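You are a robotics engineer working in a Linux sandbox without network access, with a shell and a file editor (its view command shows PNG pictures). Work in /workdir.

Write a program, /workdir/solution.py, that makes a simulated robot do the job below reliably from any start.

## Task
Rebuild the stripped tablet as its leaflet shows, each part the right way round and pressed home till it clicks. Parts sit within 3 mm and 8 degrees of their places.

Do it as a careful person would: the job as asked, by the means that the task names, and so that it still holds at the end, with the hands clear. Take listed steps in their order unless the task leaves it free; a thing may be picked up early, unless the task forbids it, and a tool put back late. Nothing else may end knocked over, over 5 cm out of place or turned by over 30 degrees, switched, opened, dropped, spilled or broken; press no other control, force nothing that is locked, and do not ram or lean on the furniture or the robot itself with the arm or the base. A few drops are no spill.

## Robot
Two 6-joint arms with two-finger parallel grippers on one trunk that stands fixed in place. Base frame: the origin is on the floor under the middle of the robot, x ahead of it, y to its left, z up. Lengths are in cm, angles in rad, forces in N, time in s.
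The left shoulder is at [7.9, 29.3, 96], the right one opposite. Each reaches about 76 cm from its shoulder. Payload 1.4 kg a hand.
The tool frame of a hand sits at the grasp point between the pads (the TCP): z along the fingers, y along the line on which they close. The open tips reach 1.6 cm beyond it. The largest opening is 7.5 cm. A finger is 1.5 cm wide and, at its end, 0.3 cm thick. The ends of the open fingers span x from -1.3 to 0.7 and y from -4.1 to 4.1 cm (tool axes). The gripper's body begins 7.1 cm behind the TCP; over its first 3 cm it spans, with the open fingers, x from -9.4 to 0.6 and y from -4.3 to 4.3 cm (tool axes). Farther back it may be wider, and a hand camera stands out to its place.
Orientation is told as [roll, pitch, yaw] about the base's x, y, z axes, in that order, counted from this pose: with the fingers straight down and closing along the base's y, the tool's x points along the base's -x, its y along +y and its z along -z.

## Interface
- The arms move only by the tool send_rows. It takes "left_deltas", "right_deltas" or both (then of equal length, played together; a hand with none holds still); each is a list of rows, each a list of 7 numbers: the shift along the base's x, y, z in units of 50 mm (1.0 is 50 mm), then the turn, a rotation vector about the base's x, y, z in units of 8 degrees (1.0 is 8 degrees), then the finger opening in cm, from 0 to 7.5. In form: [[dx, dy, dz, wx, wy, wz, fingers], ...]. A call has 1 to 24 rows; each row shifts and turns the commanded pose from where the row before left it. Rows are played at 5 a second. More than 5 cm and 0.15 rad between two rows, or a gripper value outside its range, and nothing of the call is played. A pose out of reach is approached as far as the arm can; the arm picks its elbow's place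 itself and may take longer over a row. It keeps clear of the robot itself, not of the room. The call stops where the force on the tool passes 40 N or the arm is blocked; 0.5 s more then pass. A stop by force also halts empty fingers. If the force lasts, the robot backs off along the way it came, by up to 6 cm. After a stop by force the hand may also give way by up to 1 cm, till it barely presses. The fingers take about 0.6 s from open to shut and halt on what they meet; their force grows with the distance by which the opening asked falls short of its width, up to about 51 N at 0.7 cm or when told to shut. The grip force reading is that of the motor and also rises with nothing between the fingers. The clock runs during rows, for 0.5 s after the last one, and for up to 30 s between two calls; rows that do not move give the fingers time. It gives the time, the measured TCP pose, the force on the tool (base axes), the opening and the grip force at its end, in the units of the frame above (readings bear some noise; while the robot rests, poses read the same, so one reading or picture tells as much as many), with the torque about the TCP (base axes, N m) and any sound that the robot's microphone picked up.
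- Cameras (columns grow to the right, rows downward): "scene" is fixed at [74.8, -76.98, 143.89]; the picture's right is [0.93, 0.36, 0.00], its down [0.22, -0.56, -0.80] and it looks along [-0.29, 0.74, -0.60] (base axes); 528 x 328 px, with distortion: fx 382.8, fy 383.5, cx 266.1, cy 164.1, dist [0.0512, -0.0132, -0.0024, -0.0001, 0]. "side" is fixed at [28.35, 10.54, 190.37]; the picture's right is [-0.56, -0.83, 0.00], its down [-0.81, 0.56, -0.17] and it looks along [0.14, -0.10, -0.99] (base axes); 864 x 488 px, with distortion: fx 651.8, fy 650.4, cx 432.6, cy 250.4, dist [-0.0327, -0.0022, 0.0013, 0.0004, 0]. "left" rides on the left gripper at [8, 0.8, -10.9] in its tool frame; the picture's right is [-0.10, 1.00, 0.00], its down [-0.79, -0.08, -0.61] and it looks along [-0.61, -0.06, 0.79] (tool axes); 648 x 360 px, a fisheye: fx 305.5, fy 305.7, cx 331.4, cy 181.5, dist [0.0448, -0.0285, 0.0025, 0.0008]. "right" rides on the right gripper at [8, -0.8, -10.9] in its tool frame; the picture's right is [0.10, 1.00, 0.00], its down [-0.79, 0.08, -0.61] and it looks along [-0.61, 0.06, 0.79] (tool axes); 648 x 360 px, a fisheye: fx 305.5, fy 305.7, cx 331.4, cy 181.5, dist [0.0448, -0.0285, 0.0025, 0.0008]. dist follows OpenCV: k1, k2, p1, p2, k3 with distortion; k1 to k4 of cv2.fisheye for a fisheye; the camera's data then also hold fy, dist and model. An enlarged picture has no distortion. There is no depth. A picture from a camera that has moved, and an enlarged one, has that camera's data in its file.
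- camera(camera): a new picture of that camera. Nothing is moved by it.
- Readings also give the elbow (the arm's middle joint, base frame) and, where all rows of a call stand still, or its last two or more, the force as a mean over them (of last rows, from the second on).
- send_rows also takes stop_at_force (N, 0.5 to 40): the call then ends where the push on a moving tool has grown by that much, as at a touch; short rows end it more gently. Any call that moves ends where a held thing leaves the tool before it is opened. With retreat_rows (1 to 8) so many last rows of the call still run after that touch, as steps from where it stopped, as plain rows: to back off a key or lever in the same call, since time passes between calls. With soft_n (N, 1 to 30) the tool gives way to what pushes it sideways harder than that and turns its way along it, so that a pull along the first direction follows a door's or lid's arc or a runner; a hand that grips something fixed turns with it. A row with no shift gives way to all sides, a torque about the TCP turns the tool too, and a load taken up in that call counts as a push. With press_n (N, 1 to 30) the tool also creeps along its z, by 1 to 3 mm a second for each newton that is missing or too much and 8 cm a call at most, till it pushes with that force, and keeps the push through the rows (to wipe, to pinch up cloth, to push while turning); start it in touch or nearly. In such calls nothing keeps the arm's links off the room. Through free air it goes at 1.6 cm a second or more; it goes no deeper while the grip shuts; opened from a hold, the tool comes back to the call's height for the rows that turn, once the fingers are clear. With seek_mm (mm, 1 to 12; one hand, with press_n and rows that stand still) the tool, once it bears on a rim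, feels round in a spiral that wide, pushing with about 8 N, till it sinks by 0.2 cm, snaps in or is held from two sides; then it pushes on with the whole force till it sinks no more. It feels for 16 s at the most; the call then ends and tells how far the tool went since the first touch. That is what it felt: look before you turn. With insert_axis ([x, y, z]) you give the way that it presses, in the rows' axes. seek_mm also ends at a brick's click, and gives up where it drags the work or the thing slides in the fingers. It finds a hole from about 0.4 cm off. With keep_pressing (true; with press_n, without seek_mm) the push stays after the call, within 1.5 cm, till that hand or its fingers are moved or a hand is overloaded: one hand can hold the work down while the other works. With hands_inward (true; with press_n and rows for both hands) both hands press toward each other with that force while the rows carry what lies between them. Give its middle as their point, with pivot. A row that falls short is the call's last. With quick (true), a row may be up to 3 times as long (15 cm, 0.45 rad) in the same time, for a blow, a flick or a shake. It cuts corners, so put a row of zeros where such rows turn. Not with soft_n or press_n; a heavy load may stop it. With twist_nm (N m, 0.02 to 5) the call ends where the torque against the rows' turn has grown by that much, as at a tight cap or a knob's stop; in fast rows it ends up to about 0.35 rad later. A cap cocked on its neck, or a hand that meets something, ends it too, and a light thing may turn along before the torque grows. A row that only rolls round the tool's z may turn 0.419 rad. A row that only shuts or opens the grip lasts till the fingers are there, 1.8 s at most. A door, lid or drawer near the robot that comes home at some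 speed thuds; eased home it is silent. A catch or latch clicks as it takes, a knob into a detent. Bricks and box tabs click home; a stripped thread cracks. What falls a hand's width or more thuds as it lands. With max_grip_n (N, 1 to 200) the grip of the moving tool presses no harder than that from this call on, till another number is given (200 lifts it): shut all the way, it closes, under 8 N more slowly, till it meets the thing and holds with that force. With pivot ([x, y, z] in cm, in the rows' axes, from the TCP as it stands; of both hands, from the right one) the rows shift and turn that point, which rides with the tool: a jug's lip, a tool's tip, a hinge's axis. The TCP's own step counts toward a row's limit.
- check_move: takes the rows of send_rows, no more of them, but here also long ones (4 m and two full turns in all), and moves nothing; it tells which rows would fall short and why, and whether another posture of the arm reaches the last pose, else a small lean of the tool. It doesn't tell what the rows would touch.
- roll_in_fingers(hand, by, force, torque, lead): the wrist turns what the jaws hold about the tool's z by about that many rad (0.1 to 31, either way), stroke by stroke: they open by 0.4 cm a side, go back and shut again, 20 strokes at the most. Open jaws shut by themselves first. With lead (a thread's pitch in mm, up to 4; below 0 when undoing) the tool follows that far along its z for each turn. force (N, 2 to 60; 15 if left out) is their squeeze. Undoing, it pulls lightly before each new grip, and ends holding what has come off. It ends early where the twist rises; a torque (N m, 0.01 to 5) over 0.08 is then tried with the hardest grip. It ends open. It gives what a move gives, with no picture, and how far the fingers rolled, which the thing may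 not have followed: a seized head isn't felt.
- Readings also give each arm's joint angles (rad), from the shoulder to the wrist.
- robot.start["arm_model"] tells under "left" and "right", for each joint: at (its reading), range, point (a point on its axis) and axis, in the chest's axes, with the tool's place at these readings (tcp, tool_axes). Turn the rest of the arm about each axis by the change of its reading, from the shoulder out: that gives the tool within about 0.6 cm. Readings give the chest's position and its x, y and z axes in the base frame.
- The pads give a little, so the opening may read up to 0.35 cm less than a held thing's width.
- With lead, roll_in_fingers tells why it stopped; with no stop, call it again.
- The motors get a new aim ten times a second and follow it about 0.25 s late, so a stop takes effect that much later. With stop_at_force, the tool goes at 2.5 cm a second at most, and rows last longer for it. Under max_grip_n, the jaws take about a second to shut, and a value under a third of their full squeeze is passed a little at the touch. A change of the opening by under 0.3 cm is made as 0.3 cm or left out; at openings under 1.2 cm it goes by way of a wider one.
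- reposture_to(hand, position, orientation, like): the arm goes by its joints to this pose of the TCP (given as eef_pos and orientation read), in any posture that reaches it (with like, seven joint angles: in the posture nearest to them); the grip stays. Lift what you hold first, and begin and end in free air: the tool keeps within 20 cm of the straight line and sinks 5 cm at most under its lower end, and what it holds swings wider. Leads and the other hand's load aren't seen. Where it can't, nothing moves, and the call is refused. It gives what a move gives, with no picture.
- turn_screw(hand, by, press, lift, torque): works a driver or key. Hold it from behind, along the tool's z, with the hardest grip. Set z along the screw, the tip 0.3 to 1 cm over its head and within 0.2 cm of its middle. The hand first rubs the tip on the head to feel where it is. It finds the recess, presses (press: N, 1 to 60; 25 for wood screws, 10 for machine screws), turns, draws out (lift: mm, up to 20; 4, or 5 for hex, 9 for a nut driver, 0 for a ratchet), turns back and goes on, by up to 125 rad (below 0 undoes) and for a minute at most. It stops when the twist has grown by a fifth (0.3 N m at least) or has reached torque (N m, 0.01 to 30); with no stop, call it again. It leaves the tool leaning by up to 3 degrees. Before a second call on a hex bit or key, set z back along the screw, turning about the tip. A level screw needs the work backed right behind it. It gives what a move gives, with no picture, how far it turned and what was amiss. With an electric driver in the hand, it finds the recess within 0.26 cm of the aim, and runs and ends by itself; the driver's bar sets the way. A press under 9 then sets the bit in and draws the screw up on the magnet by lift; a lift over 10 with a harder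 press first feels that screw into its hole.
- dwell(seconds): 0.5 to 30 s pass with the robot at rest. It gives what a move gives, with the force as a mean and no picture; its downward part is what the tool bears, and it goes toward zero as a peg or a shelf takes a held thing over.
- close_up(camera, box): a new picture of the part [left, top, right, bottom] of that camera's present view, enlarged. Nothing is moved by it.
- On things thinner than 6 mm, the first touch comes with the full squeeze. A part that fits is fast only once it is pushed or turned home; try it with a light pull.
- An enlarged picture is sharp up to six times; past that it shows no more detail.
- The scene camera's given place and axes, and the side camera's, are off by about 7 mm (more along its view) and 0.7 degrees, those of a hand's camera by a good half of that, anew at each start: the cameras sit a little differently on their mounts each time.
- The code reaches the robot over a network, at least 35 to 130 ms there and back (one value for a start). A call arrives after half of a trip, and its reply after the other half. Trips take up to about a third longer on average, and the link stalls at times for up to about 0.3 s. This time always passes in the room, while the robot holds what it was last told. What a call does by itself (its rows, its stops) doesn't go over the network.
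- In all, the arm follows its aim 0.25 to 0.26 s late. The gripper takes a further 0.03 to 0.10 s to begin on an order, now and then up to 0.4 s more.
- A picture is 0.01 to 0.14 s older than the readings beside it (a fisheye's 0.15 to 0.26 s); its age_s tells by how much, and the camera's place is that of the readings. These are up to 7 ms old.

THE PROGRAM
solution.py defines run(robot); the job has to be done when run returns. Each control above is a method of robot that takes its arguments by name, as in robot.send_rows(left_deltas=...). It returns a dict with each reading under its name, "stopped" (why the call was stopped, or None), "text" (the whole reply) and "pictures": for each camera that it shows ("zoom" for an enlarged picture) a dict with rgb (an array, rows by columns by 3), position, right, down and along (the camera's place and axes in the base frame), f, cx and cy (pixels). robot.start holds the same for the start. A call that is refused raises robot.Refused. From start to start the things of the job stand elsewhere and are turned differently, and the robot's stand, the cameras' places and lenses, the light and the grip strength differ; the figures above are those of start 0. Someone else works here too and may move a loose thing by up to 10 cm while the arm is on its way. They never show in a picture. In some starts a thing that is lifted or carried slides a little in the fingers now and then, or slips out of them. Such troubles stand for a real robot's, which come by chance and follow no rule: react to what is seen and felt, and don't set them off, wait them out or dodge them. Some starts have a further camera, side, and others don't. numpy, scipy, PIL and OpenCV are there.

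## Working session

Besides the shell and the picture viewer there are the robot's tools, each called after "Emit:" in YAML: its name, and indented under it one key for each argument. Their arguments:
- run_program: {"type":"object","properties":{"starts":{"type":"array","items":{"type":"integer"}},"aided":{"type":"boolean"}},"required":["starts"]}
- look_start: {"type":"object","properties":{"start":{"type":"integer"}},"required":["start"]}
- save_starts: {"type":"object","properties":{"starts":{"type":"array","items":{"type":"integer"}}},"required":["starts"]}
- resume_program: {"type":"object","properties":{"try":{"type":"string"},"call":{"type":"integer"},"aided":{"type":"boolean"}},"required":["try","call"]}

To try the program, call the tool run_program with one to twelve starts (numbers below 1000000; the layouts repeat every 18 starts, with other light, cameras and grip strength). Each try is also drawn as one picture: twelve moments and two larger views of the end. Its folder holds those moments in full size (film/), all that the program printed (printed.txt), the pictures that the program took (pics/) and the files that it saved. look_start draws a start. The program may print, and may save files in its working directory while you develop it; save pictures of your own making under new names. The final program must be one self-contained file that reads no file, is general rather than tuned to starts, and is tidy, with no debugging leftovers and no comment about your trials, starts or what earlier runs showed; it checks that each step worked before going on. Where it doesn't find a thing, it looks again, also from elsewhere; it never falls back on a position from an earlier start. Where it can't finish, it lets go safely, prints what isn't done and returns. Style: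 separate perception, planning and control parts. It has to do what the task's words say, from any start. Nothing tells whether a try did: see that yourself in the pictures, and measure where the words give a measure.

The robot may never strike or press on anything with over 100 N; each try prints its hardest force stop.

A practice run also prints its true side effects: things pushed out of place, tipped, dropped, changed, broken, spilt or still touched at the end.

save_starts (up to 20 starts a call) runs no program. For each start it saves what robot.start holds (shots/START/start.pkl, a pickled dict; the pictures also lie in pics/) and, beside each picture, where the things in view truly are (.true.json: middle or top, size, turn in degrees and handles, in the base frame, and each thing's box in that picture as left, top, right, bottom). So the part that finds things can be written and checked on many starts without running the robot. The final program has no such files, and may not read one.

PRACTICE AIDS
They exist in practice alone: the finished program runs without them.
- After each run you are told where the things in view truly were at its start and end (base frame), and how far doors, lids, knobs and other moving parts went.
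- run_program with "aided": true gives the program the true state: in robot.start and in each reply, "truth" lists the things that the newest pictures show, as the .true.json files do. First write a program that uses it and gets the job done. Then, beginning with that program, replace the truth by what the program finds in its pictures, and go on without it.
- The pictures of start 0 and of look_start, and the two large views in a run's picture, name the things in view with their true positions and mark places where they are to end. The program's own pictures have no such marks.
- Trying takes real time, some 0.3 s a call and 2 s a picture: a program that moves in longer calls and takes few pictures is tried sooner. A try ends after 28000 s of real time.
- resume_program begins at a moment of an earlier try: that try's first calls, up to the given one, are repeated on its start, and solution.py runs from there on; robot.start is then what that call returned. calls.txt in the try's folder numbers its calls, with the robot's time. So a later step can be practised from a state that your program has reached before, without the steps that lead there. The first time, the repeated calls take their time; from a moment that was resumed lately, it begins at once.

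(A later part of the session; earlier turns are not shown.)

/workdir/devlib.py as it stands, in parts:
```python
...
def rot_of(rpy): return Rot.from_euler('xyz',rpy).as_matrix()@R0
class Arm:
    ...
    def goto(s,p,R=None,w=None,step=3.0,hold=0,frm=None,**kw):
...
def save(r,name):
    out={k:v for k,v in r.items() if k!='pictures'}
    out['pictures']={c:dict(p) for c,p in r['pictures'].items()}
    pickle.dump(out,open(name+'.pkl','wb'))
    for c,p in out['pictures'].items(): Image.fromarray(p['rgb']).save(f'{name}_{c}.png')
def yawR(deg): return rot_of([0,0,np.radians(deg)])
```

Emit:
run_program:
  starts: [10]

```text
start 10: the program ran to its end; ended at 51 s after 64 calls; force stops 0; side effects: none; picture: runs/004_start10/film.png
truly, at the start (base frame, cm): tablet main board middle [34.0, -19.3, 75.6], turned -82.0 degrees; tablet socket board middle [35.4, -29.0, 75.7], turned -82.0 degrees; large shield can middle [27.1, -16.8, 75.5], turned -82.0 degrees; small shield can middle [27.8, -22.0, 75.5], turned -82.0 degrees; copper heat sink middle [28.8, -28.6, 75.5], turned -82.0 degrees; tablet ribbon middle [46.3, -32.1, 75.6], turned -82.0 degrees; rear camera middle [23.2, 46.9, 75.8], turned -89.0 degrees; selfie camera middle [23.3, 42.7, 75.7], turned -89.0 degrees; modem middle [29.8, -35.4, 75.6], turned -82.0 degrees; headphone socket middle [23.3, 38.3, 75.7], turned -89.0 degrees; vibration motor middle [36.3, -34.8, 75.6], turned -82.0 degrees; antenna middle [23.4, 33.1, 75.7], turned -89.0 degrees; antenna middle [29.1, 34.8, 75.7], turned -89.0 degrees; tablet speaker middle [29.0, 45.2, 75.8], turned -89.0 degrees; tablet speaker middle [29.1, 40.2, 75.8], turned -89.0 degrees; tablet battery middle [54.2, 4.8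, 74.5], turned -64.0 degrees
truly, at the end (base frame, cm): tablet main board middle [34.0, -19.3, 75.6], turned -82.0 degrees; tablet socket board middle [35.4, -29.0, 75.7], turned -82.0 degrees; large shield can middle [27.1, -16.8, 75.5], turned -82.0 degrees; small shield can middle [27.8, -22.0, 75.5], turned -82.0 degrees; copper heat sink middle [28.8, -28.6, 75.5], turned -82.0 degrees; tablet ribbon middle [46.3, -32.1, 75.6], turned -82.0 degrees; rear camera middle [23.2, 46.9, 75.8], turned -89.0 degrees; selfie camera middle [23.3, 42.7, 75.7], turned -89.0 degrees; modem middle [29.8, -35.4, 75.6], turned -82.0 degrees; headphone socket middle [23.3, 38.3, 75.7], turned -89.0 degrees; vibration motor middle [36.3, -34.8, 75.6], turned -82.0 degrees; antenna middle [23.4, 33.1, 75.7], turned -89.0 degrees; antenna middle [29.1, 34.8, 75.7], turned -89.0 degrees; tablet speaker middle [29.0, 45.2, 75.8], turned -89.0 degrees; tablet speaker middle [29.1, 40.2, 75.8], turned -89.0 degrees; tablet battery middle [54.2, 4.8, 74.5], turned -64.0 degrees
9.6  2.8 85.1] err [-0.65 -0.1  -1.48] rerr [-1.   2.5 -0.1] F [3.4, 2.5, -1.0] w 7.5 0.0 None dt 0.4
[0, 0, 0.1] t=35.1 cmd [39.6  2.8 85.2] err [-0.65 -0.11 -1.57] rerr [-1.   2.5 -0.1] F [2.6, 1.8, 0.1] w 7.5 0.0 None dt 0.4
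[0, 0, 0.1] t=35.9 cmd [39.6  2.8 85.3] err [-0.66 -0.12 -1.65] rerr [-1.1  2.5 -0. ] F [2.5, 1.9, -0.6] w 7.5 0.1 None dt 0.4
[0, 0, 0.1] t=36.7 cmd [39.6  2.8 85.4] err [-0.66 -0.13 -1.74] rerr [-1.1  2.6 -0.1] F [2.8, 1.6, -0.5] w 7.5 0.1 None dt 0.4
[0, 0, 0.1] t=37.5 cmd [39.6  2.8 85.5] err [-0.67 -0.15 -1.83] rerr [-1.1  2.6 -0.1] F [1.5, 1.4, -0.4] w 7.5 0.1 None dt 0.4
[0, 0, 0.1] t=38.2 cmd [39.6  2.8 85.6] err [-0.7  -0.16 -1.91] rerr [-1.1  2.6 -0.1] F [1.0, 0.3, -0.5] w 7.5 0.2 None dt 0.4
[0, 0, 0.1] t=39.0 cmd [39.6  2.8 85.7] err [-0.71 -0.15 -1.99] rerr [-1.1  2.6 -0.1] F [0.2, 0.1, -1.1] w 7.5 0.1 None dt 0.5
[0, 0, 0.1] t=39.8 cmd [39.6  2.8 85.8] err [-0.67 -0.14 -2.06] rerr [-1.1  2.6 -0.1] F [0.7, 0.9, -2.0] w 7.5 0.0 None dt 0.4
[0, 0, -0.1] t=40.6 cmd [39.6  2.8 85.7] err [-0.66 -0.14 -1.95] rerr [-1.1  2.5 -0.1] F [1.3, 1.4, -1.4] w 7.5 0.0 None dt 0.4
[0, 0, -0.1] t=41.4 cmd [39.6  2.8 85.6] err [-0.64 -0.13 -1.84] rerr [-1.   2.5 -0.1] F [1.1, 1.4, -0.4] w 7.5 0.0 None dt 0.4
[0, 0, -0.1] t=42.1 cmd [39.6  2.8 85.5] err [-0.63 -0.12 -1.74] rerr [-1.   2.5 -0.1] F [0.3, 1.4, -1.2] w 7.5 0.1 None dt 0.4
[0, 0, -0.1] t=42.9 cmd [39.6  2.8 85.4] err [-0.62 -0.12 -1.63] rerr [-1.   2.4 -0.2] F [2.5, 1.6, -0.6] w 7.5 0.0 None dt 0.4
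[0, 0, -0.1] t=43.7 cmd [39.6  2.8 85.3] err [-0.62 -0.08 -1.52] rerr [-0.9  2.4 -0.1] F [3.0, 2.6, 0.7] w 7.5 0.2 None dt 0.4
[0, 0, -0.1] t=44.5 cmd [39.6  2.8 85.2] err [-0.63 -0.07 -1.42] rerr [-0.9  2.4 -0.1] F [2.6, 3.3, 0.2] w 7.5 0.1 None dt 0.5
[0, 0, -0.1] t=45.3 cmd [39.6  2.8 85.1] err [-0.62 -0.07 -1.32] rerr [-0.9  2.3 -0.1] F [2.7, 2.0, -0.7] w 7.5 0.1 None dt 0.4
[0, 0, -0.1] t=46.0 cmd [39.6  2.8 85. ] err [-0.6  -0.09 -1.22] rerr [-0.9  2.3 -0.2] F [1.8, 1.6, 0.2] w 7.5 0.1 None dt 0.4
[0, 0, -0.1] t=46.8 cmd [39.6  2.8 84.9] err [-0.59 -0.05 -1.14] rerr [-0.9  2.3 -0.1] F [3.1, 3.0, 0.8] w 7.5 0.2 None dt 0.4
[0, 0, -0.1] t=47.6 cmd [39.6  2.8 84.8] err [-0.58 -0.07 -1.05] rerr [-0.9  2.3 -0.1] F [1.7, 1.5, -0.6] w 7.5 0.0 None dt 0.4
low t=49.2 cmd [40.  3. 80.] err [-0.18  0.48  1.19] rerr [ 1.1 -0.  -0.1] F [0.1, 0.7, 0.8] w 1.99 0.1 None dt 0.6
shut t=51.3 cmd [40.  3. 80.] err [-0.15  0.49  1.14] rerr [ 1.2 -0.  -0.2] F [1.3, -0.6, 0.6] w 0.0 42.4 None dt 0.8
```

```bash
cd /workdir; head -c 7500 runs/004_start10/printed.txt
```

```text
/workdir/runs/004_start10 ['Refused', 'start']
a t=2.4 cmd [40. -5. 92.] err [0.31 0.43 0.32] rerr [ 2.1 -1.2  0.9] F [-1.6, -1.7, -0.9] w 7.5 0.1 None dt 1.1
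clock: 2.4
left_eef_pos: [29.65, 40.02, 94.96]
left_orientation: [0.009, 0.033, 0.016]
left_ft_force: [0.4, 0.3, -0.4]
left_wrist_torque: [0.02, 0.01, 0.02]
left_width: 7.5
left_grip_force: 0.1
left_joint angles: [-0.335, 0.131, 0.0, 1.813, 1.225, 1.59, -0.319]
left_elbow: [11.21, 31.81, 122.23]
right_eef_pos: [40.31, -4.57, 92.32]
right_orientation: [0.037, -0.021, 0.016]
right_ft_force: [-1.6, -1.7, -0.9]
right_wrist_torque: [0.01, 0.0, 0.06]
right_width: 7.5
right_grip_force: 0.1
right_joint angles: [0.576, 0.763, 0.0, 0.993, 1.347, 1.552, 0.56]
right_elbow: [23.01, -18.99, 115.11]
right joints allow a turn about the tool's z of: [1.396, -2.793]
chest position: [-0.01, -0.01, 96.01]
chest axes: [[1.0, 0.0, 0.0], [0.0, 1.0, 0.0], [0.0, 0.0, 1.0]]
dict_keys(['stopped', 'text', 'clock', 'left_eef_pos', 'left_orientation', 'left_ft_force', 'left_wrist_torque', 'left_width', 'left_grip_force', 'left_joint angles', 'left_elbow', 'right_eef_pos', 'right_orientation', 'right_ft_force', 'right_wrist_torque', 'right_width', 'right_grip_force', 'right_joint angles', 'right_elbow', "right joints allow a turn about the tool's z of", 'chest position', 'chest axes', 'pictures']) dict_keys([])
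b t=4.0 cmd [40.  3. 85.] err [-0.4  -0.19  0.88] rerr [0.8 0.6 0.6] F [-2.8, -3.1, -1.4] w 7.5 0.0 None dt 0.7
cam 0.6828913688659668 dict_keys(['stopped', 'text', 'taken', 'pictures']) taken
zoom 0.6830337047576904
hold t=5.3 cmd [40.  3. 85.] err [-0.29 -0.08  1.01] rerr [1.  0.4 0.5] F [-3.3, -2.6, -1.3] w 7.5 0.1 None dt 0.5
hold t=6.0 cmd [40.  3. 85.] err [-0.28 -0.07  1.01] rerr [1.  0.3 0.5] F [-2.6, -3.4, -0.9] w 7.5 0.1 None dt 0.5
hold t=6.8 cmd [40.  3. 85.] err [-0.28 -0.07  1.01] rerr [1.  0.3 0.5] F [-2.8, -2.6, -0.6] w 7.5 0.0 None dt 0.4
[0.1, 0, 0] t=7.6 cmd [40.1  3.  85. ] err [-0.22  0.08  0.92] rerr [1.2 0.1 0.5] F [-3.1, -3.2, -1.0] w 7.5 0.0 None dt 0.4
[0.1, 0, 0] t=8.4 cmd [40.2  3.  85. ] err [-0.27  0.09  0.94] rerr [1.2 0.1 0.4] F [-3.8, -3.2, -0.6] w 7.5 0.1 None dt 0.4
[0.1, 0, 0] t=9.2 cmd [40.3  3.  85. ] err [-0.02  0.31  0.99] rerr [ 1.6 -0.4  0.4] F [-4.2, -2.1, -0.4] w 7.5 0.1 None dt 0.4
[0.1, 0, 0] t=9.9 cmd [40.4  3.  85. ] err [-0.01  0.37  0.9 ] rerr [ 1.6 -0.4  0.4] F [-3.5, -2.7, -1.8] w 7.5 0.0 None dt 0.4
[0.1, 0, 0] t=10.8 cmd [40.5  3.  85. ] err [-0.02  0.48  0.91] rerr [ 1.7 -0.5  0.4] F [-2.6, -3.0, -1.3] w 7.5 0.1 None dt 0.4
[0.1, 0, 0] t=11.5 cmd [40.6  3.  85. ] err [-0.09  0.4   0.91] rerr [ 1.6 -0.4  0.3] F [-3.1, -2.5, -0.1] w 7.5 0.0 None dt 0.5
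[-0.1, 0, 0] t=12.3 cmd [40.5  3.  85. ] err [0.01 0.4  0.91] rerr [ 1.6 -0.4  0.3] F [-3.0, -3.7, 0.2] w 7.5 0.0 None dt 0.4
[-0.1, 0, 0] t=13.1 cmd [40.4  3.  85. ] err [0.12 0.44 0.92] rerr [ 1.7 -0.5  0.3] F [0.2, -0.3, 0.2] w 7.5 0.0 None dt 0.4
[-0.1, 0, 0] t=13.9 cmd [40.3  3.  85. ] err [0.21 0.44 0.91] rerr [ 1.7 -0.5  0.3] F [0.6, 0.2, 0.9] w 7.5 0.1 None dt 0.4
[-0.1, 0, 0] t=14.7 cmd [40.2  3.  85. ] err [0.27 0.53 0.91] rerr [ 1.7 -0.5  0.4] F [0.7, -0.2, 1.2] w 7.5 0.1 None dt 0.4
[-0.1, 0, 0] t=15.5 cmd [40.1  3.  85. ] err [-0.06  0.2   0.39] rerr [0.9 0.5 0.4] F [1.2, 0.6, 0.4] w 7.5 0.1 None dt 0.4
[-0.1, 0, 0] t=16.3 cmd [40.  3. 85.] err [-0.1   0.1   0.23] rerr [0.5 0.8 0.5] F [1.7, 1.5, 0.2] w 7.5 0.1 None dt 0.4
[-0.1, 0, 0] t=17.1 cmd [39.9  3.  85. ] err [-0.22 -0.09 -0.1 ] rerr [0.1 1.3 0.5] F [1.5, 1.3, 0.3] w 7.5 0.0 None dt 0.5
[-0.1, 0, 0] t=17.9 cmd [39.8  3.  85. ] err [-0.35 -0.23 -0.46] rerr [-0.3  1.8  0.4] F [2.2, 1.6, 0.9] w 7.5 0.0 None dt 0.4
[-0.1, 0, 0] t=18.7 cmd [39.7  3.  85. ] err [-0.38 -0.3  -0.82] rerr [-0.5  2.1  0.3] F [2.8, 2.9, 0.0] w 7.5 0.1 None dt 0.4
[-0.1, 0, 0] t=19.5 cmd [39.6  3.  85. ] err [-0.36 -0.39 -1.04] rerr [-0.7  2.3  0.2] F [3.2, 1.6, 0.1] w 7.5 0.0 None dt 0.4
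[0, 0.1, 0] t=20.3 cmd [39.6  3.1 85. ] err [-0.36 -0.48 -1.04] rerr [-0.7  2.3  0.2] F [1.8, 1.6, 0.2] w 7.5 0.1 None dt 0.4
[0, 0.1, 0] t=21.0 cmd [39.6  3.2 85. ] err [-0.38 -0.57 -1.03] rerr [-0.7  2.3  0.1] F [0.6, -0.8, 0.2] w 7.5 0.0 None dt 0.4
[0, 0.1, 0] t=21.8 cmd [39.6  3.3 85. ] err [-0.43 -0.62 -1.04] rerr [-0.8  2.3  0.1] F [-0.8, 0.0, 0.1] w 7.5 0.1 None dt 0.4
[0, 0.1, 0] t=22.6 cmd [39.6  3.4 85. ] err [-0.22 -0.46 -0.72] rerr [-0.2  1.7  0.1] F [-1.6, -1.5, -0.6] w 7.5 0.1 None dt 0.5
[0, 0.1, 0] t=23.4 cmd [39.6  3.5 85. ] err [-0.24 -0.54 -0.71] rerr [-0.2  1.7  0.1] F [-1.8, -1.4, -1.5] w 7.5 0.0 None dt 0.4
[0, 0.1, 0] t=24.2 cmd [39.6  3.6 85. ] err [ 0.04 -0.3  -0.32] rerr [0.4 1.  0.1] F [-1.8, -2.7, -0.2] w 7.5 0.0 None dt 0.4
[0, 0.1, 0] t=24.9 cmd [39.6  3.7 85. ] err [ 0.16 -0.04  0.04] rerr [0.9 0.4 0.2] F [-1.8, -2.4, -0.5] w 7.5 0.1 None dt 0.4
[0, 0.1, 0] t=25.7 cmd [39.6  3.8 85. ] err [ 0.13 -0.09  0.16] rerr [0.9 0.3 0.1] F [-1.7, -1.2, -0.9] w 7.5 0.1 None dt 0.4
[0, -0.1, 0] t=26.5 cmd [39.6  3.7 85. ] err [0.12 0.03 0.17] rerr [0.9 0.3 0.1] F [-1.2, -0.9, 0.3] w 7.5 0.1 None dt 0.4
[0, -0.1, 0] t=27.3 cmd [39.6  3.6 85. ] err [0.15 0.14 0.16] rerr [1.  0.3 0.1] F [0.5, 0.5, -0.4] w 7.5 0.0 None dt 0.4
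[0, -0.1, 0] t=28.1 cmd [39.6  3.5 85. ] err [0.16 0.24 0.16] rerr [1.  0.2 0.1] F [1.5, 0.9, 0.1] w 7.5 0.0 None dt 0.5
[0, -0.1, 0] t=28.9 cmd [39.6  3.4 85. ] err [ 0.01  0.19 -0.07] rerr [0.6 0.6 0.1] F [2.9, 1.1, 0.7] w 7.5 0.1 None dt 0.4
[0, -0.1, 0] t=29.6 cmd [39.6  3.3 85. ] err [-0.01  0.22 -0.1 ] rerr [0.6 0.7 0.1] F [2.3, 1.2, 0.1] w 7.5 0.0 None dt 0.4
[0, -0.1, 0] t=30.4 cmd [39.6  3.2 85. ] err [-0.35  0.03 -0.49] rerr [-0.1  1.5  0.1] F [2.1, 2.4, 0.5] w 7.5 0.1 None dt 0.4
[0, -0.1, 0] t=31.2 cmd [39.6  3.1 85. ] err [-0.53 -0.07 -0.8 ] rerr [-0.6  2.   0.1] F [2.6, 2.0, 0.4] w 7.5 0.2 None dt 0.4
[0, -0.1, 0] t=32.0 cmd [39.6  3.  85. ] err [-0.51 -0.08 -0.96] rerr [-0.6  2.1 -0.1] F [3.0, 2.9, -0.7] w 7.5 0.2 None dt 0.4
[0, -0.1, 0] t=32.8 cmd [39.6  2.9 85. ] err [-0.5   0.02 -0.96] rerr [-0.6  2.1 -0.1] F [3.1, 3.3, -0.1] w 7.5 0.0 None dt 0.4
[0, -0.1, 0] t=33.5 cmd [39.6  2.8 85. ] err [-0.69 -0.1  -1.38] rerr [-1.1  2.6 -0.1] F [3.5, 3.3, -0.9] w 7.5 0.0 None dt 0.5
[0, 0, 0.1] t=34.3 cmd [39.6  2.8 85.1] err [-0.65 -0.1  -1.48] rerr [-1.   2.5 -0.1] F [3.4, 2.5, -1.0] w 7.5 0.0 None dt 0.4
[0, 0, 0.1] t=35.1 cmd [39.6  2.8 85.2] err [-0.65 -0.11 -1.57] rerr [-1.   2.5 -0.1] F [2.6, 1.8, 0.1] w 7.5 0.0 None dt 0.4
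[0, 0, 0.1] t=35.9 cmd [39.6  2.8 85.3] err [-0.66 -0.12 -1.65] rerr [-1.1  2.5 -0. ] F [2.5, 1.9, -0.6] w 7.5 0.1 None dt 0.4
[0, 0, 0.1] t=36.7 cmd [39.6  2.8 85.4] err [-0.66 -0.13 -1.74] rerr [-1.1  2.6 -0.1] F [2.8, 1.6, -0.5] w 7.5 0.1 None dt 0.4
[0, 0, 0.1] t=37.5 cmd [39.6  2.8 85.5] err [-0.67 -0.15 -1.83] rerr [-1.1  2.6 -0.1] F [1.5, 1.4, -0.4] w 7.5 0.1 None dt 0.4
[0, 0, 0.1] t=38.2 cmd [39.6  2.8 85.6] err [-0.7  -0.16 -1.91] rerr [-1.1  2.6 -0.1] F [1.0, 0.3, -0.5] w 7.5 0.2 None dt 0.4
[0, 0, 0.1] t=39.0 cmd [39.6  2.8 85.7] err [-0.71 -0.15 -1.99] rerr [-1.1  2.6 -0.1] F [0.2, 0.1, -1.1] w 7.5 0.1 None dt 0.5
[0, 0, 0.1] t=39.8 cmd [39.6  2.8 85.8] err [-0.67 -0.14 -2.06] rerr [-1.1  2.6 -0.1] F [0.7, 0.9, -2.0] w 7.5 0.0 None dt 0.4
[0, 0, -0.1] t=40.6 cmd [39.6  2.8 85.7] err [-0.66 -0.14 -1.95] rerr [-1.1  2.5 -0.1] F [1.3, 1.4, -1.4] w 7.5 0.0 None dt 0.4
[0, 0, -0.1] t=41.4 cmd [39.6  2.8 85.6] err [-0.64 -0.13 -1.84] rerr [-1.   2.5 -0.1] F [1.1, 1.4, -0.4] w 7.5 0.0 None dt 0.4
[0, 0, -0.1] t=42.1 cmd [3
```

View /workdir/runs/004_start10/c1_right.png

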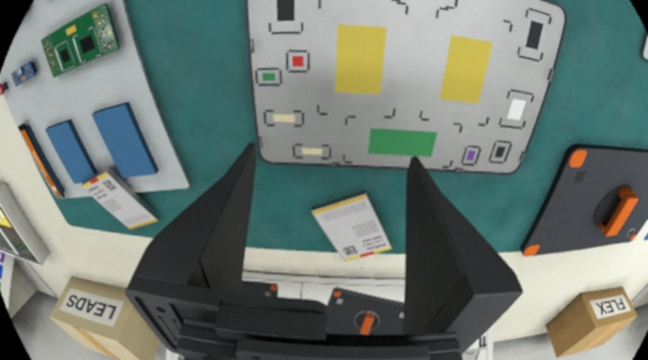

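View /workdir/runs/004_start10/z2_zoom.png

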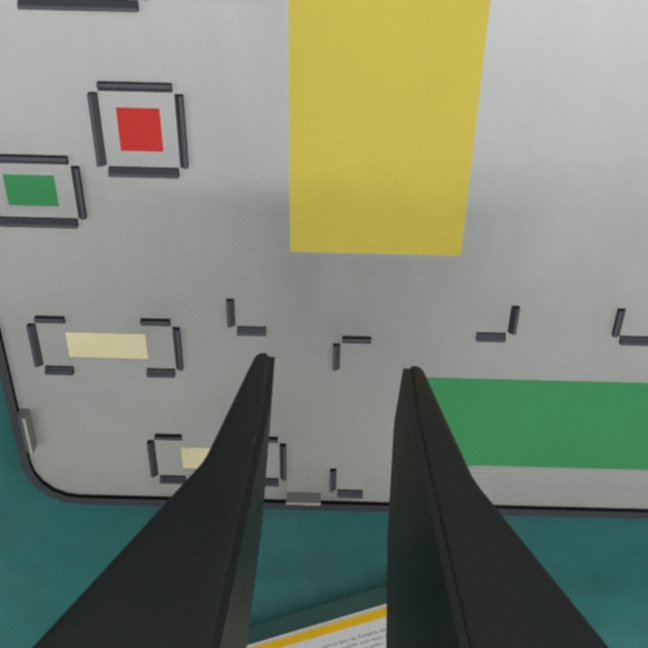

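View /workdir/runs/004_start10/z3_zoom.png

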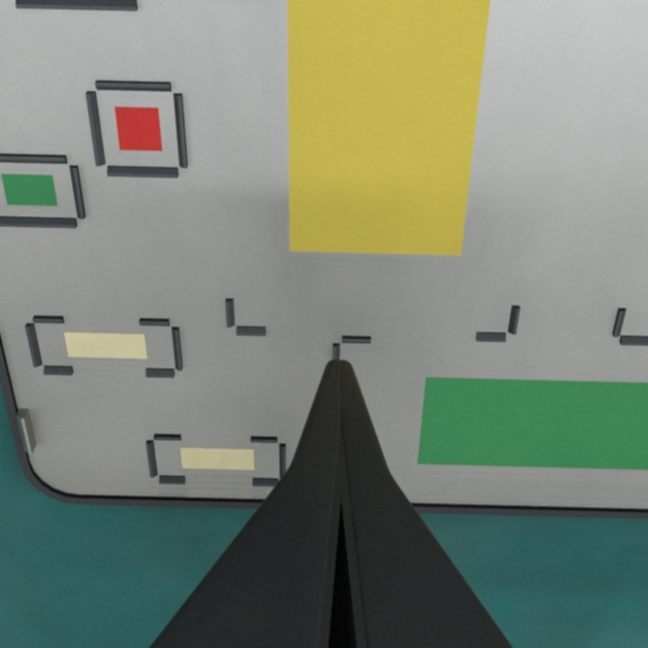

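```bash
cd /workdir; cat >> devlib.py <<'EOF'

IDX=[0,1,3,4,5,6]
class Kin:
    def __init__(s,start,side):
        m=start['arm_model'][side]
        s.q0=np.array(m['at'])[IDX]; s.pt=np.array(m['point'])[IDX]; ax=np.array(m['axis'])[IDX]; s.ax=ax/np.linalg.norm(ax,axis=1)[:,None]
        s.rng=np.array(m['range'])[IDX]
        s.c=np.array(start['chest position']); s.C=np.array(start['chest axes']).T
        s.tcp=np.array(m['tcp']); s.R=Rot.from_matrix(np.array(m['tool_axes']).T).as_matrix()
    def fk(s,q,jac=False):
        R=s.C.copy(); t=s.c.copy(); P=[];A=[]
        for i in range(6):
            P.append(R@s.pt[i]+t); A.append(R@s.ax[i])
            Ri=Rot.from_rotvec(s.ax[i]*(q[i]-s.q0[i])).as_matrix()
            t=t+R@(s.pt[i]-Ri@s.pt[i]); R=R@Ri
        p=R@s.tcp+t; Rt=R@s.R
        if not jac: return p,Rt
        A=np.array(A);P=np.array(P)
        return p,Rt,np.vstack([np.cross(A,p-P).T,A.T])
    def ik(s,p,R,q):
        q=np.array(q,float)
        for it in range(30):
            p1,R1,J=s.fk(q,True)
            e=np.r_[p-p1,Rot.from_matrix(R@R1.T).as_rotvec()]
            d=np.linalg.solve(J,e); m=np.abs(d).max()
            q+=d*min(1,0.3/max(m,1e-9))
            if m<1e-7: break
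        return q
def qread(r,side): return np.array(r[side+'_joint angles'])[IDX]
EOF
cat > solution.py <<'EOF'
import sys; sys.path.insert(0,'/workdir')
from devlib import *
def run(robot):
    log=[]
    for side,P in (('right',[38,-3,88]),('left',[38,25,88])):
        A=Arm(robot,side); K=Kin(robot.start,side)
        A.goto(P,yawR(0),hold=2)
        qc=K.ik(A.p,A.R,qread(A.last,side))
        seq=[.004]*14+[-.004]*28+[.004]*20+[.001]*16+[-.012]*3+[-.001]*20
        for d in seq:
            qc=qc+d
            p,R=K.fk(qc); A.goto(p,R,hold=2)
            log.append((side,qc.copy(),{k:v for k,v in A.last.items() if k not in('pictures',)}))
        A.goto([30,-35,95] if side=='right' else [30,35,95],yawR(0))
    st={k:v for k,v in robot.start.items() if k!='pictures'}
    pickle.dump((st,log),open('log.pkl','wb'))
EOF
```

```text
(no output)
```

Emit:
run_program:
  starts: [10,3]

```text
start 10: the program ran to its end; ended at 249 s after 206 calls; force stops 0; side effects: none; picture: runs/005_start10/film.png
truly, at the start (base frame, cm): tablet main board middle [34.0, -19.3, 75.6], turned -82.0 degrees; tablet socket board middle [35.4, -29.0, 75.7], turned -82.0 degrees; large shield can middle [27.1, -16.8, 75.5], turned -82.0 degrees; small shield can middle [27.8, -22.0, 75.5], turned -82.0 degrees; copper heat sink middle [28.8, -28.6, 75.5], turned -82.0 degrees; tablet ribbon middle [46.3, -32.1, 75.6], turned -82.0 degrees; rear camera middle [23.2, 46.9, 75.8], turned -89.0 degrees; selfie camera middle [23.3, 42.7, 75.7], turned -89.0 degrees; modem middle [29.8, -35.4, 75.6], turned -82.0 degrees; headphone socket middle [23.3, 38.3, 75.7], turned -89.0 degrees; vibration motor middle [36.3, -34.8, 75.6], turned -82.0 degrees; antenna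 middle [23.4, 33.1, 75.7], turned -89.0 degrees; antenna middle [29.1, 34.8, 75.7], turned -89.0 degrees; tablet speaker middle [29.0, 45.2, 75.8], turned -89.0 degrees; tablet speaker middle [29.1, 40.2, 75.8], turned -89.0 degrees; tablet battery middle [54.2, 4.8, 74.5], turned -64.0 degrees
truly, at the end (base frame, cm): tablet main board middle [34.0, -19.3, 75.6], turned -82.0 degrees; tablet socket board middle [35.4, -29.0, 75.7], turned -82.0 degrees; large shield can middle [27.1, -16.8, 75.5], turned -82.0 degrees; small shield can middle [27.8, -22.0, 75.5], turned -82.0 degrees; copper heat sink middle [28.8, -28.6, 75.5], turned -82.0 degrees; tablet ribbon middle [46.3, -32.1, 75.6], turned -82.0 degrees; rear camera middle [23.2, 46.9, 75.8], turned -89.0 degrees; selfie camera middle [23.3, 42.7, 75.7], turned -89.0 degrees; modem middle [29.8, -35.4, 75.6], turned -82.0 degrees; headphone socket middle [23.3, 38.3, 75.7], turned -89.0 degrees; vibration motor middle [36.3, -34.8, 75.6], turned -82.0 degrees; antenna middle [23.4, 33.1, 75.7], turned -89.0 degrees; antenna middle [29.1, 34.8, 75.7], turned -89.0 degrees; tablet speaker middle [29.0, 45.2, 75.8], turned -89.0 degrees; tablet speaker middle [29.1, 40.2, 75.8], turned -89.0 degrees; tablet battery middle [54.2, 4.8, 74.5], turned -64.0 degrees

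start 3: the program ran to its end; ended at 248 s after 206 calls; force stops 0; side effects: none; picture: runs/005_start3/film.png
truly, at the start (base frame, cm): tablet main board middle [41.5, -26.3, 75.6], turned -87.0 degrees; tablet socket board middle [42.1, -36.1, 75.7], turned -87.0 degrees; large shield can middle [34.8, -23.3, 75.5], turned -87.0 degrees; small shield can middle [35.1, -28.5, 75.5], turned -87.0 degrees; copper heat sink middle [35.5, -35.2, 75.5], turned -87.0 degrees; tablet ribbon middle [52.7, -40.1, 75.6], turned -87.0 degrees; rear camera middle [36.6, 33.0, 75.8], turned -91.0 degrees; selfie camera middle [36.5, 28.8, 75.7], turned -91.0 degrees; modem middle [36.0, -42.1, 75.6], turned -87.0 degrees; headphone socket middle [36.4, 24.4, 75.7], turned -91.0 degrees; vibration motor middle [42.5, -42.0, 75.6], turned -87.0 degrees; antenna middle [36.3, 19.2, 75.7], turned -91.0 degrees; antenna middle [42.1, 20.6, 75.7], turned -91.0 degrees; tablet speaker middle [42.3, 31.0, 75.8], turned -91.0 degrees; tablet speaker middle [42.2, 26.0, 75.8], turned -91.0 degrees; tablet battery middle [41.1, -1.8, 75.0], turned 21.0 degrees
truly, at the end (base frame, cm): tablet main board middle [41.5, -26.3, 75.6], turned -87.0 degrees; tablet socket board middle [42.1, -36.1, 75.7], turned -87.0 degrees; large shield can middle [34.8, -23.3, 75.5], turned -87.0 degrees; small shield can middle [35.1, -28.5, 75.5], turned -87.0 degrees; copper heat sink middle [35.5, -35.2, 75.5], turned -87.0 degrees; tablet ribbon middle [52.7, -40.1, 75.6], turned -87.0 degrees; rear camera middle [36.6, 33.0, 75.8], turned -91.0 degrees; selfie camera middle [36.5, 28.8, 75.7], turned -91.0 degrees; modem middle [36.0, -42.1, 75.6], turned -87.0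 degrees; headphone socket middle [36.4, 24.4, 75.7], turned -91.0 degrees; vibration motor middle [42.5, -42.0, 75.6], turned -87.0 degrees; antenna middle [36.3, 19.2, 75.7], turned -91.0 degrees; antenna middle [42.1, 20.6, 75.7], turned -91.0 degrees; tablet speaker middle [42.3, 31.0, 75.8], turned -91.0 degrees; tablet speaker middle [42.2, 26.0, 75.8], turned -91.0 degrees; tablet battery middle [41.1, -1.8, 75.0], turned 21.0 degrees
```

```bash
cd /workdir; python3 -c "import matplotlib; print(matplotlib.__version__)"; which gcc g++ cc; cat > an1.py <<'EOF'
from devlib import *
import cv2
def plot(series,size=(400,250),title=''):
    im=np.full((size[1],size[0],3),255,np.uint8)
    allx=np.concatenate([s[0] for s in series]); ally=np.concatenate([s[1] for s in series])
    x0,x1,y0,y1=allx.min(),allx.max(),ally.min(),ally.max()
    cols=[(200,0,0),(0,140,0),(0,0,220),(200,120,0),(150,0,150),(0,150,150)]
    f=lambda x,y:(int(10+(x-x0)/(x1-x0+1e-12)*(size[0]-20)),int(size[1]-10-(y-y0)/(y1-y0+1e-12)*(size[1]-35)))
    if y0<0<y1: cv2.line(im,f(x0,0),f(x1,0),(200,200,200))
    for k,(x,y) in enumerate(series):
        pts=np.array([f(a,b) for a,b in zip(x,y)])
        cv2.polylines(im,[pts],False,cols[k%6],1,cv2.LINE_AA)
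        for p in pts: cv2.circle(im,tuple(map(int,p)),1,cols[k%6],-1)
    cv2.putText(im,f'{title} y[{y0:.3g},{y1:.3g}] x[{x0:.3g},{x1:.3g}]',(5,14),0,.42,(0,0,0),1,cv2.LINE_AA)
    return im
if __name__=='__main__':
  rows=[]
  for run in ('005_start10','005_start3'):
    st,log=pickle.load(open(f'runs/{run}/log.pkl','rb'))
    for side in ('right','left'):
        K=Kin(st,side); L=[l for l in log if l[0]==side]
        qc=np.array([l[1] for l in L]); q=np.array([qread(l[2],side) for l in L])
        qi=np.array([K.ik(np.array(l[2][side+'_eef_pos']),rot_of(l[2][side+'_orientation']),qread(l[2],side)) for l in L])
        print(run,side,'ik-q',(qi-q).mean(0).round(4),(qi-q).std(0).round(4))
        tau=[]
        for l,qq in zip(L,q):
            J=K.fk(qq,True)[2].copy(); J[:3]/=100
            tau.append(J.T@np.r_[l[2][side+'_ft_force'],l[2][side+'_wrist_torque']])
        tau=np.array(tau); e=qc-q
        for j in range(6):
            a=np.polyfit(e[:,j],tau[:,j],1); print('  j',j,'kp',a.round(3),'res',np.std(tau[:,j]-np.polyval(a,e[:,j])).round(3),'e range',e[:,j].min().round(4),e[:,j].max().round(4))
        rows.append(np.hstack([plot([(np.arange(len(q)),qc[:,j]-qc[0,j]),(np.arange(len(q)),q[:,j]-qc[0,j])],(300,220),f'j{j}') for j in range(6)]))
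  Image.fromarray(np.vstack(rows)).save('v/a.png')
EOF
python3 an1.py
```

```text
005_start10 right ik-q [ 0.0002  0.0008 -0.0012  0.0004 -0.0002  0.0001] [0.0006 0.001  0.0015 0.0012 0.0008 0.0009]
  j 0 kp [-8.878  0.043] res 0.233 e range -0.0126 0.0104
  j 1 kp [-5.826  0.023] res 0.246 e range -0.0396 0.0284
  j 2 kp [-6.585  0.034] res 0.312 e range -0.0197 0.0203
  j 3 kp [6.88  0.022] res 0.251 e range -0.0241 0.0199
  j 4 kp [-0.167 -0.015] res 0.093 e range -0.0232 0.0238
  j 5 kp [-3.326 -0.   ] res 0.041 e range -0.0188 0.0172
005_start10 left ik-q [-0.0006  0.0001  0.0001 -0.0004 -0.0001 -0.0003] [0.0006 0.0009 0.0012 0.0011 0.0008 0.0008]
  j 0 kp [-7.062 -0.03 ] res 0.153 e range -0.016 0.01
  j 1 kp [-10.258   0.085] res 0.174 e range -0.0299 0.0281
  j 2 kp [-14.145   0.021] res 0.24 e range -0.0281 0.0169
  j 3 kp [-1.282  0.052] res 0.178 e range -0.0254 0.0226
  j 4 kp [1.211 0.007] res 0.08 e range -0.0202 0.0218
  j 5 kp [-2.381 -0.005] res 0.03 e range -0.0209 0.0181
005_start3 right ik-q [-0.0002  0.0002 -0.0003  0.0001 -0.0001 -0.    ] [0.0007 0.001  0.0015 0.0012 0.0008 0.001 ]
  j 0 kp [-15.756  -0.031] res 0.203 e range -0.0119 0.0121
  j 1 kp [-7.386  0.065] res 0.28 e range -0.0429 0.0341
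  j 2 kp [-12.246   0.046] res 0.342 e range -0.0243 0.0217
  j 3 kp [4.707 0.046] res 0.261 e range -0.0312 0.0288
  j 4 kp [1.459 0.016] res 0.084 e range -0.0233 0.0197
  j 5 kp [-3.48  -0.009] res 0.038 e range -0.021 0.019
005_start3 left ik-q [-0.      0.0001 -0.0002  0.      0.      0.    ] [0.0008 0.0008 0.001  0.001  0.0007 0.0009]
  j 0 kp [-10.062  -0.021] res 0.15 e range -0.0164 0.0126
  j 1 kp [-9.502  0.012] res 0.19 e range -0.039 0.026
  j 2 kp [-9.29   0.027] res 0.258 e range -0.0257 0.0193
  j 3 kp [1.534 0.019] res 0.182 e range -0.0278 0.0262
  j 4 kp [2.069 0.005] res 0.082 e range -0.0211 0.0189
  j 5 kp [-2.9e+00 -2.0e-03] res 0.028 e range -0.0184 0.0156Traceback (most recent call last):
  File "<string>", line 1, in <module>
    import matplotlib; print(matplotlib.__version__)
    ^^^^^^^^^^^^^^^^^
ModuleNotFoundError: No module named 'matplotlib'
which: no gcc in (/usr/local/sbin:/usr/local/bin:/usr/sbin:/usr/bin:/sbin:/bin)
which: no g++ in (/usr/local/sbin:/usr/local/bin:/usr/sbin:/usr/bin:/sbin:/bin)
which: no cc in (/usr/local/sbin:/usr/local/bin:/usr/sbin:/usr/bin:/sbin:/bin)
```

View /workdir/v/a.png

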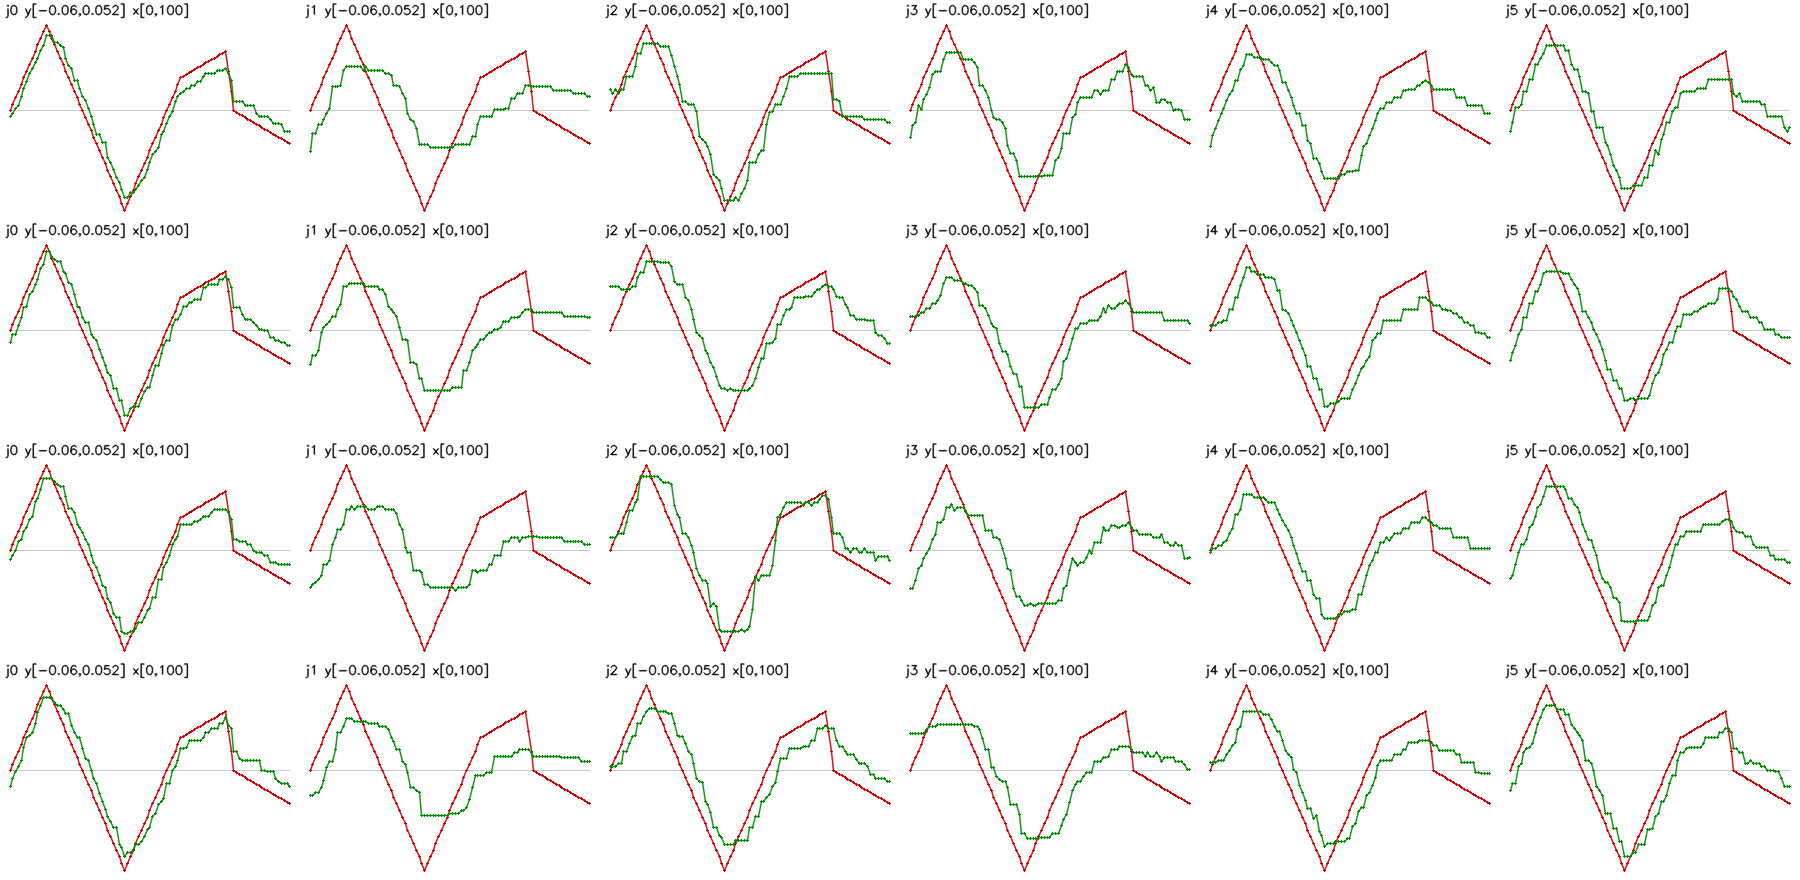

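```bash
cd /workdir; cat > an2.py <<'EOF'
from an1 import *
rows=[]
for run in ('005_start10','005_start3'):
    st,log=pickle.load(open(f'runs/{run}/log.pkl','rb'))
    for side in ('right','left'):
        K=Kin(st,side); L=[l for l in log if l[0]==side]
        qc=np.array([l[1] for l in L])
        q=np.array([K.ik(np.array(l[2][side+'_eef_pos']),rot_of(l[2][side+'_orientation']),qread(l[2],side)) for l in L])
        e=qc-q
        rows.append(np.hstack([plot([(q[:,j]-q[0,j],e[:,j])],(300,220),f'j{j}') for j in range(6)]))
        if run=='005_start10' and side=='right':
            for i in range(56,101): print(i,(np.diff(qc,axis=0)[i-1,0]).round(3),((q[i]-q[i-1])*1000).round(1),(e[i]*1000).round(0),L[i][2][side+'_ft_force'])
Image.fromarray(np.vstack(rows)).save('v/a.png')
EOF
python3 an2.py
```

```text
56 0.004 [ 4.3 -0.7 15.1 -0.5  2.4  6.4] [ 8. 21.  9. 16. 19.  8.] [0.4, -1.1, 0.0]
57 0.004 [ 5.   1.4  6.   2.8  3.7 -0. ] [ 7. 23.  7. 17. 19. 12.] [0.2, 0.6, 0.4]
58 0.004 [2.7 3.3 3.  8.8 3.8 7.7] [ 8. 24.  8. 12. 20.  8.] [0.8, -0.5, 0.9]
59 0.004 [ 5.2  3.1 -0.7  3.9  5.2  1.2] [ 7. 25. 13. 12. 18. 11.] [0.4, -0.3, 0.8]
60 0.004 [3.7 6.7 0.8 6.9 4.2 0.7] [ 7. 22. 16.  9. 18. 14.] [-0.5, 0.1, 0.0]
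61 0.004 [2.2 3.6 2.  3.8 4.  9.2] [ 9. 23. 18. 10. 18.  9.] [-0.7, -0.1, 0.5]
62 0.001 [ 0.2  0.4  4.1 -0.7 -1.6  0.2] [10. 23. 15. 11. 21. 10.] [-0.5, 0.4, 0.5]
63 0.001 [ 2.6 -1.7  8.5 -1.7  4.9  0.6] [ 8. 26.  7. 14. 17. 10.] [0.4, -1.4, 0.3]
64 0.001 [ 0.5  0.8  5.7  0.9 -1.9  0.4] [ 9. 26.  3. 14. 20. 11.] [-0.7, -0.4, 0.9]
65 0.001 [ 0.3  0.1  0.7 -0.8 -0.   0.3] [ 9. 27.  3. 16. 21. 12.] [-0.3, -0.7, 1.1]
66 0.001 [ 1.4  1.9  2.6  1.4  4.4 -0.6] [ 9. 26.  1. 15. 17. 13.] [-2.0, -0.3, 0.2]
67 0.001 [ 1.2 -0.3  0.6 -0.2 -0.1  1.2] [ 9. 27.  2. 17. 19. 13.] [-0.3, -0.4, 1.0]
68 0.001 [ 0.3  0.5 -0.1 -0.4  0.  -0.7] [ 9. 28.  3. 18. 19. 15.] [-0.5, -0.3, 1.5]
69 0.001 [ 3.6  1.4 -2.3  3.3  3.1  1.7] [ 7. 28.  6. 16. 17. 14.] [-0.4, -1.0, -0.1]
70 0.001 [ 0.6  1.5  1.2 -0.7  0.9  0.6] [ 7. 27.  6. 18. 17. 14.] [-0.4, -0.7, 0.7]
71 0.001 [0.3 0.2 0.4 0.6 2.7 5.3] [ 8. 28.  6. 18. 16. 10.] [0.0, -0.3, 1.1]
72 0.001 [-0.5  6.8 -4.  10.2 -1.2 -0.8] [ 9. 22. 12.  9. 18. 12.] [-1.3, -0.6, -0.4]
73 0.001 [ 0.7  0.1  0.6 -0.7  0.  -0.3] [10. 23. 12. 11. 19. 13.] [0.0, -1.4, 0.1]
74 0.001 [2.2 2.9 0.7 4.6 2.3 2.1] [ 8. 21. 12.  7. 18. 12.] [-1.4, -0.4, -0.2]
75 0.001 [ 0.3 -0.   0.4 -0.4 -0.   0.3] [ 9. 22. 13.  8. 19. 13.] [-0.1, -0.2, 0.1]
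76 0.001 [ 0.3 -0.1  0.5 -0.5  0.1 -1.7] [10. 23. 13. 10. 20. 15.] [-0.3, 0.2, 1.4]
77 0.001 [ 1.1  5.7 -1.3  3.8  2.4  1. ] [10. 18. 16.  7. 18. 15.] [-0.8, -0.5, -0.4]
78 -0.012 [-4.5 -1.6  1.4 -3.2 -1.1 -0.4] [ 2.  8.  2. -2.  7.  4.] [-0.3, 0.2, 0.4]
79 -0.012 [-2.4 -1.7  0.9 -4.1 -1.2 -1.3] [ -8.  -2. -11. -10.  -4.  -7.] [-0.8, 1.3, -0.8]
80 -0.012 [-14.    2.2 -18.8   0.4  -2.2  -8.7] [ -6. -17.  -4. -22. -13. -10.] [-0.6, -0.8, -0.9]
81 -0.001 [ 0.2 -1.2  0.9 -1.3  1.2  0.2] [ -7. -16.  -6. -22. -16. -11.] [-1.3, -0.8, -0.7]
82 -0.001 [-0.7  0.8 -1.6  0.4 -2.2 -0.8] [ -7. -18.  -5. -23. -14. -12.] [-1.7, -0.5, -0.4]
83 -0.001 [-0.4 -0.4 -9.   0.7  0.4 -3.2] [ -8. -19.   3. -25. -16.  -9.] [0.2, 0.4, 0.4]
84 -0.001 [-0.5 -0.8  1.2 -7.1  1.3 -0.4] [ -8. -19.   0. -19. -18. -10.] [1.1, 1.0, -0.7]
85 -0.001 [-0.3  0.  -0.4  0.4  0.  -0.3] [ -9. -20.  -0. -20. -19. -11.] [0.6, 0.7, 0.1]
86 -0.001 [ 0.  -0.8 -0.3 -1.7 -0.4  0.1] [-10. -20.  -1. -20. -20. -12.] [-0.3, 0.6, -0.8]
87 -0.001 [-0.4  0.4 -1.1  0.7  0.  -0.4] [-10. -22.  -1. -21. -21. -12.] [-0.1, 0.2, 0.2]
88 -0.001 [-5.8 -1.4  2.  -8.4 -5.3 -0.8] [ -6. -21.  -4. -14. -16. -13.] [1.8, 1.4, 0.4]
89 -0.001 [-0.1  0.3 -0.9  0.6  0.  -0.1] [ -6. -23.  -4. -16. -17. -13.] [-0.1, 1.1, -1.3]
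90 -0.001 [-0.2 -0.3  0.2  0.1  0.  -0.2] [ -7. -23.  -5. -17. -18. -14.] [0.8, -0.5, -0.7]
91 -0.001 [-0.4  0.4 -1.1  0.7  0.  -0.4] [ -8. -25.  -5. -18. -19. -15.] [-1.0, 0.1, -0.6]
92 -0.001 [-1.1 -0.5  0.4 -1.3 -5.  -6.2] [ -8. -25.  -6. -18. -15. -10.] [1.3, 1.2, -0.6]
93 -0.001 [-0.7  0.4 -1.6  1.1  0.  -0.7] [ -8. -26.  -6. -20. -16. -10.] [-0.5, 0.1, -0.5]
94 -0.001 [-1.6 -1.5  1.  -6.1  1.2 -0.5] [ -7. -26.  -8. -15. -18. -10.] [-0.1, 0.7, 0.0]
95 -0.001 [-0.3 -0.  -0.8  0.8  0.  -0.3] [ -8. -27.  -8. -17. -19. -11.] [-0.6, 1.1, -1.1]
96 -0.001 [-0.8 -0.7  0.4 -0.9 -1.6 -0.9] [ -8. -27.  -9. -17. -19. -11.] [-0.4, 0.6, -1.3]
97 -0.001 [-0.1 -0.9  0.6 -0.5  0.6  1.9] [ -9. -27. -11. -17. -20. -14.] [0.4, 0.8, 0.2]
98 -0.001 [-3.6  0.1 -1.4 -4.5 -4.4 -6.6] [ -7. -28. -11. -14. -17.  -9.] [0.9, 1.8, 0.2]
99 -0.001 [-0.5 -0.1 -0.2 -0.9 -1.6 -2.5] [ -7. -29. -11. -14. -17.  -7.] [0.6, 0.9, 0.1]
100 -0.001 [-0.3 -0.  -1.1  1.2 -0.   1.7] [ -8. -30. -11. -16. -18. -10.] [-0.3, 0.9, 0.3]
```

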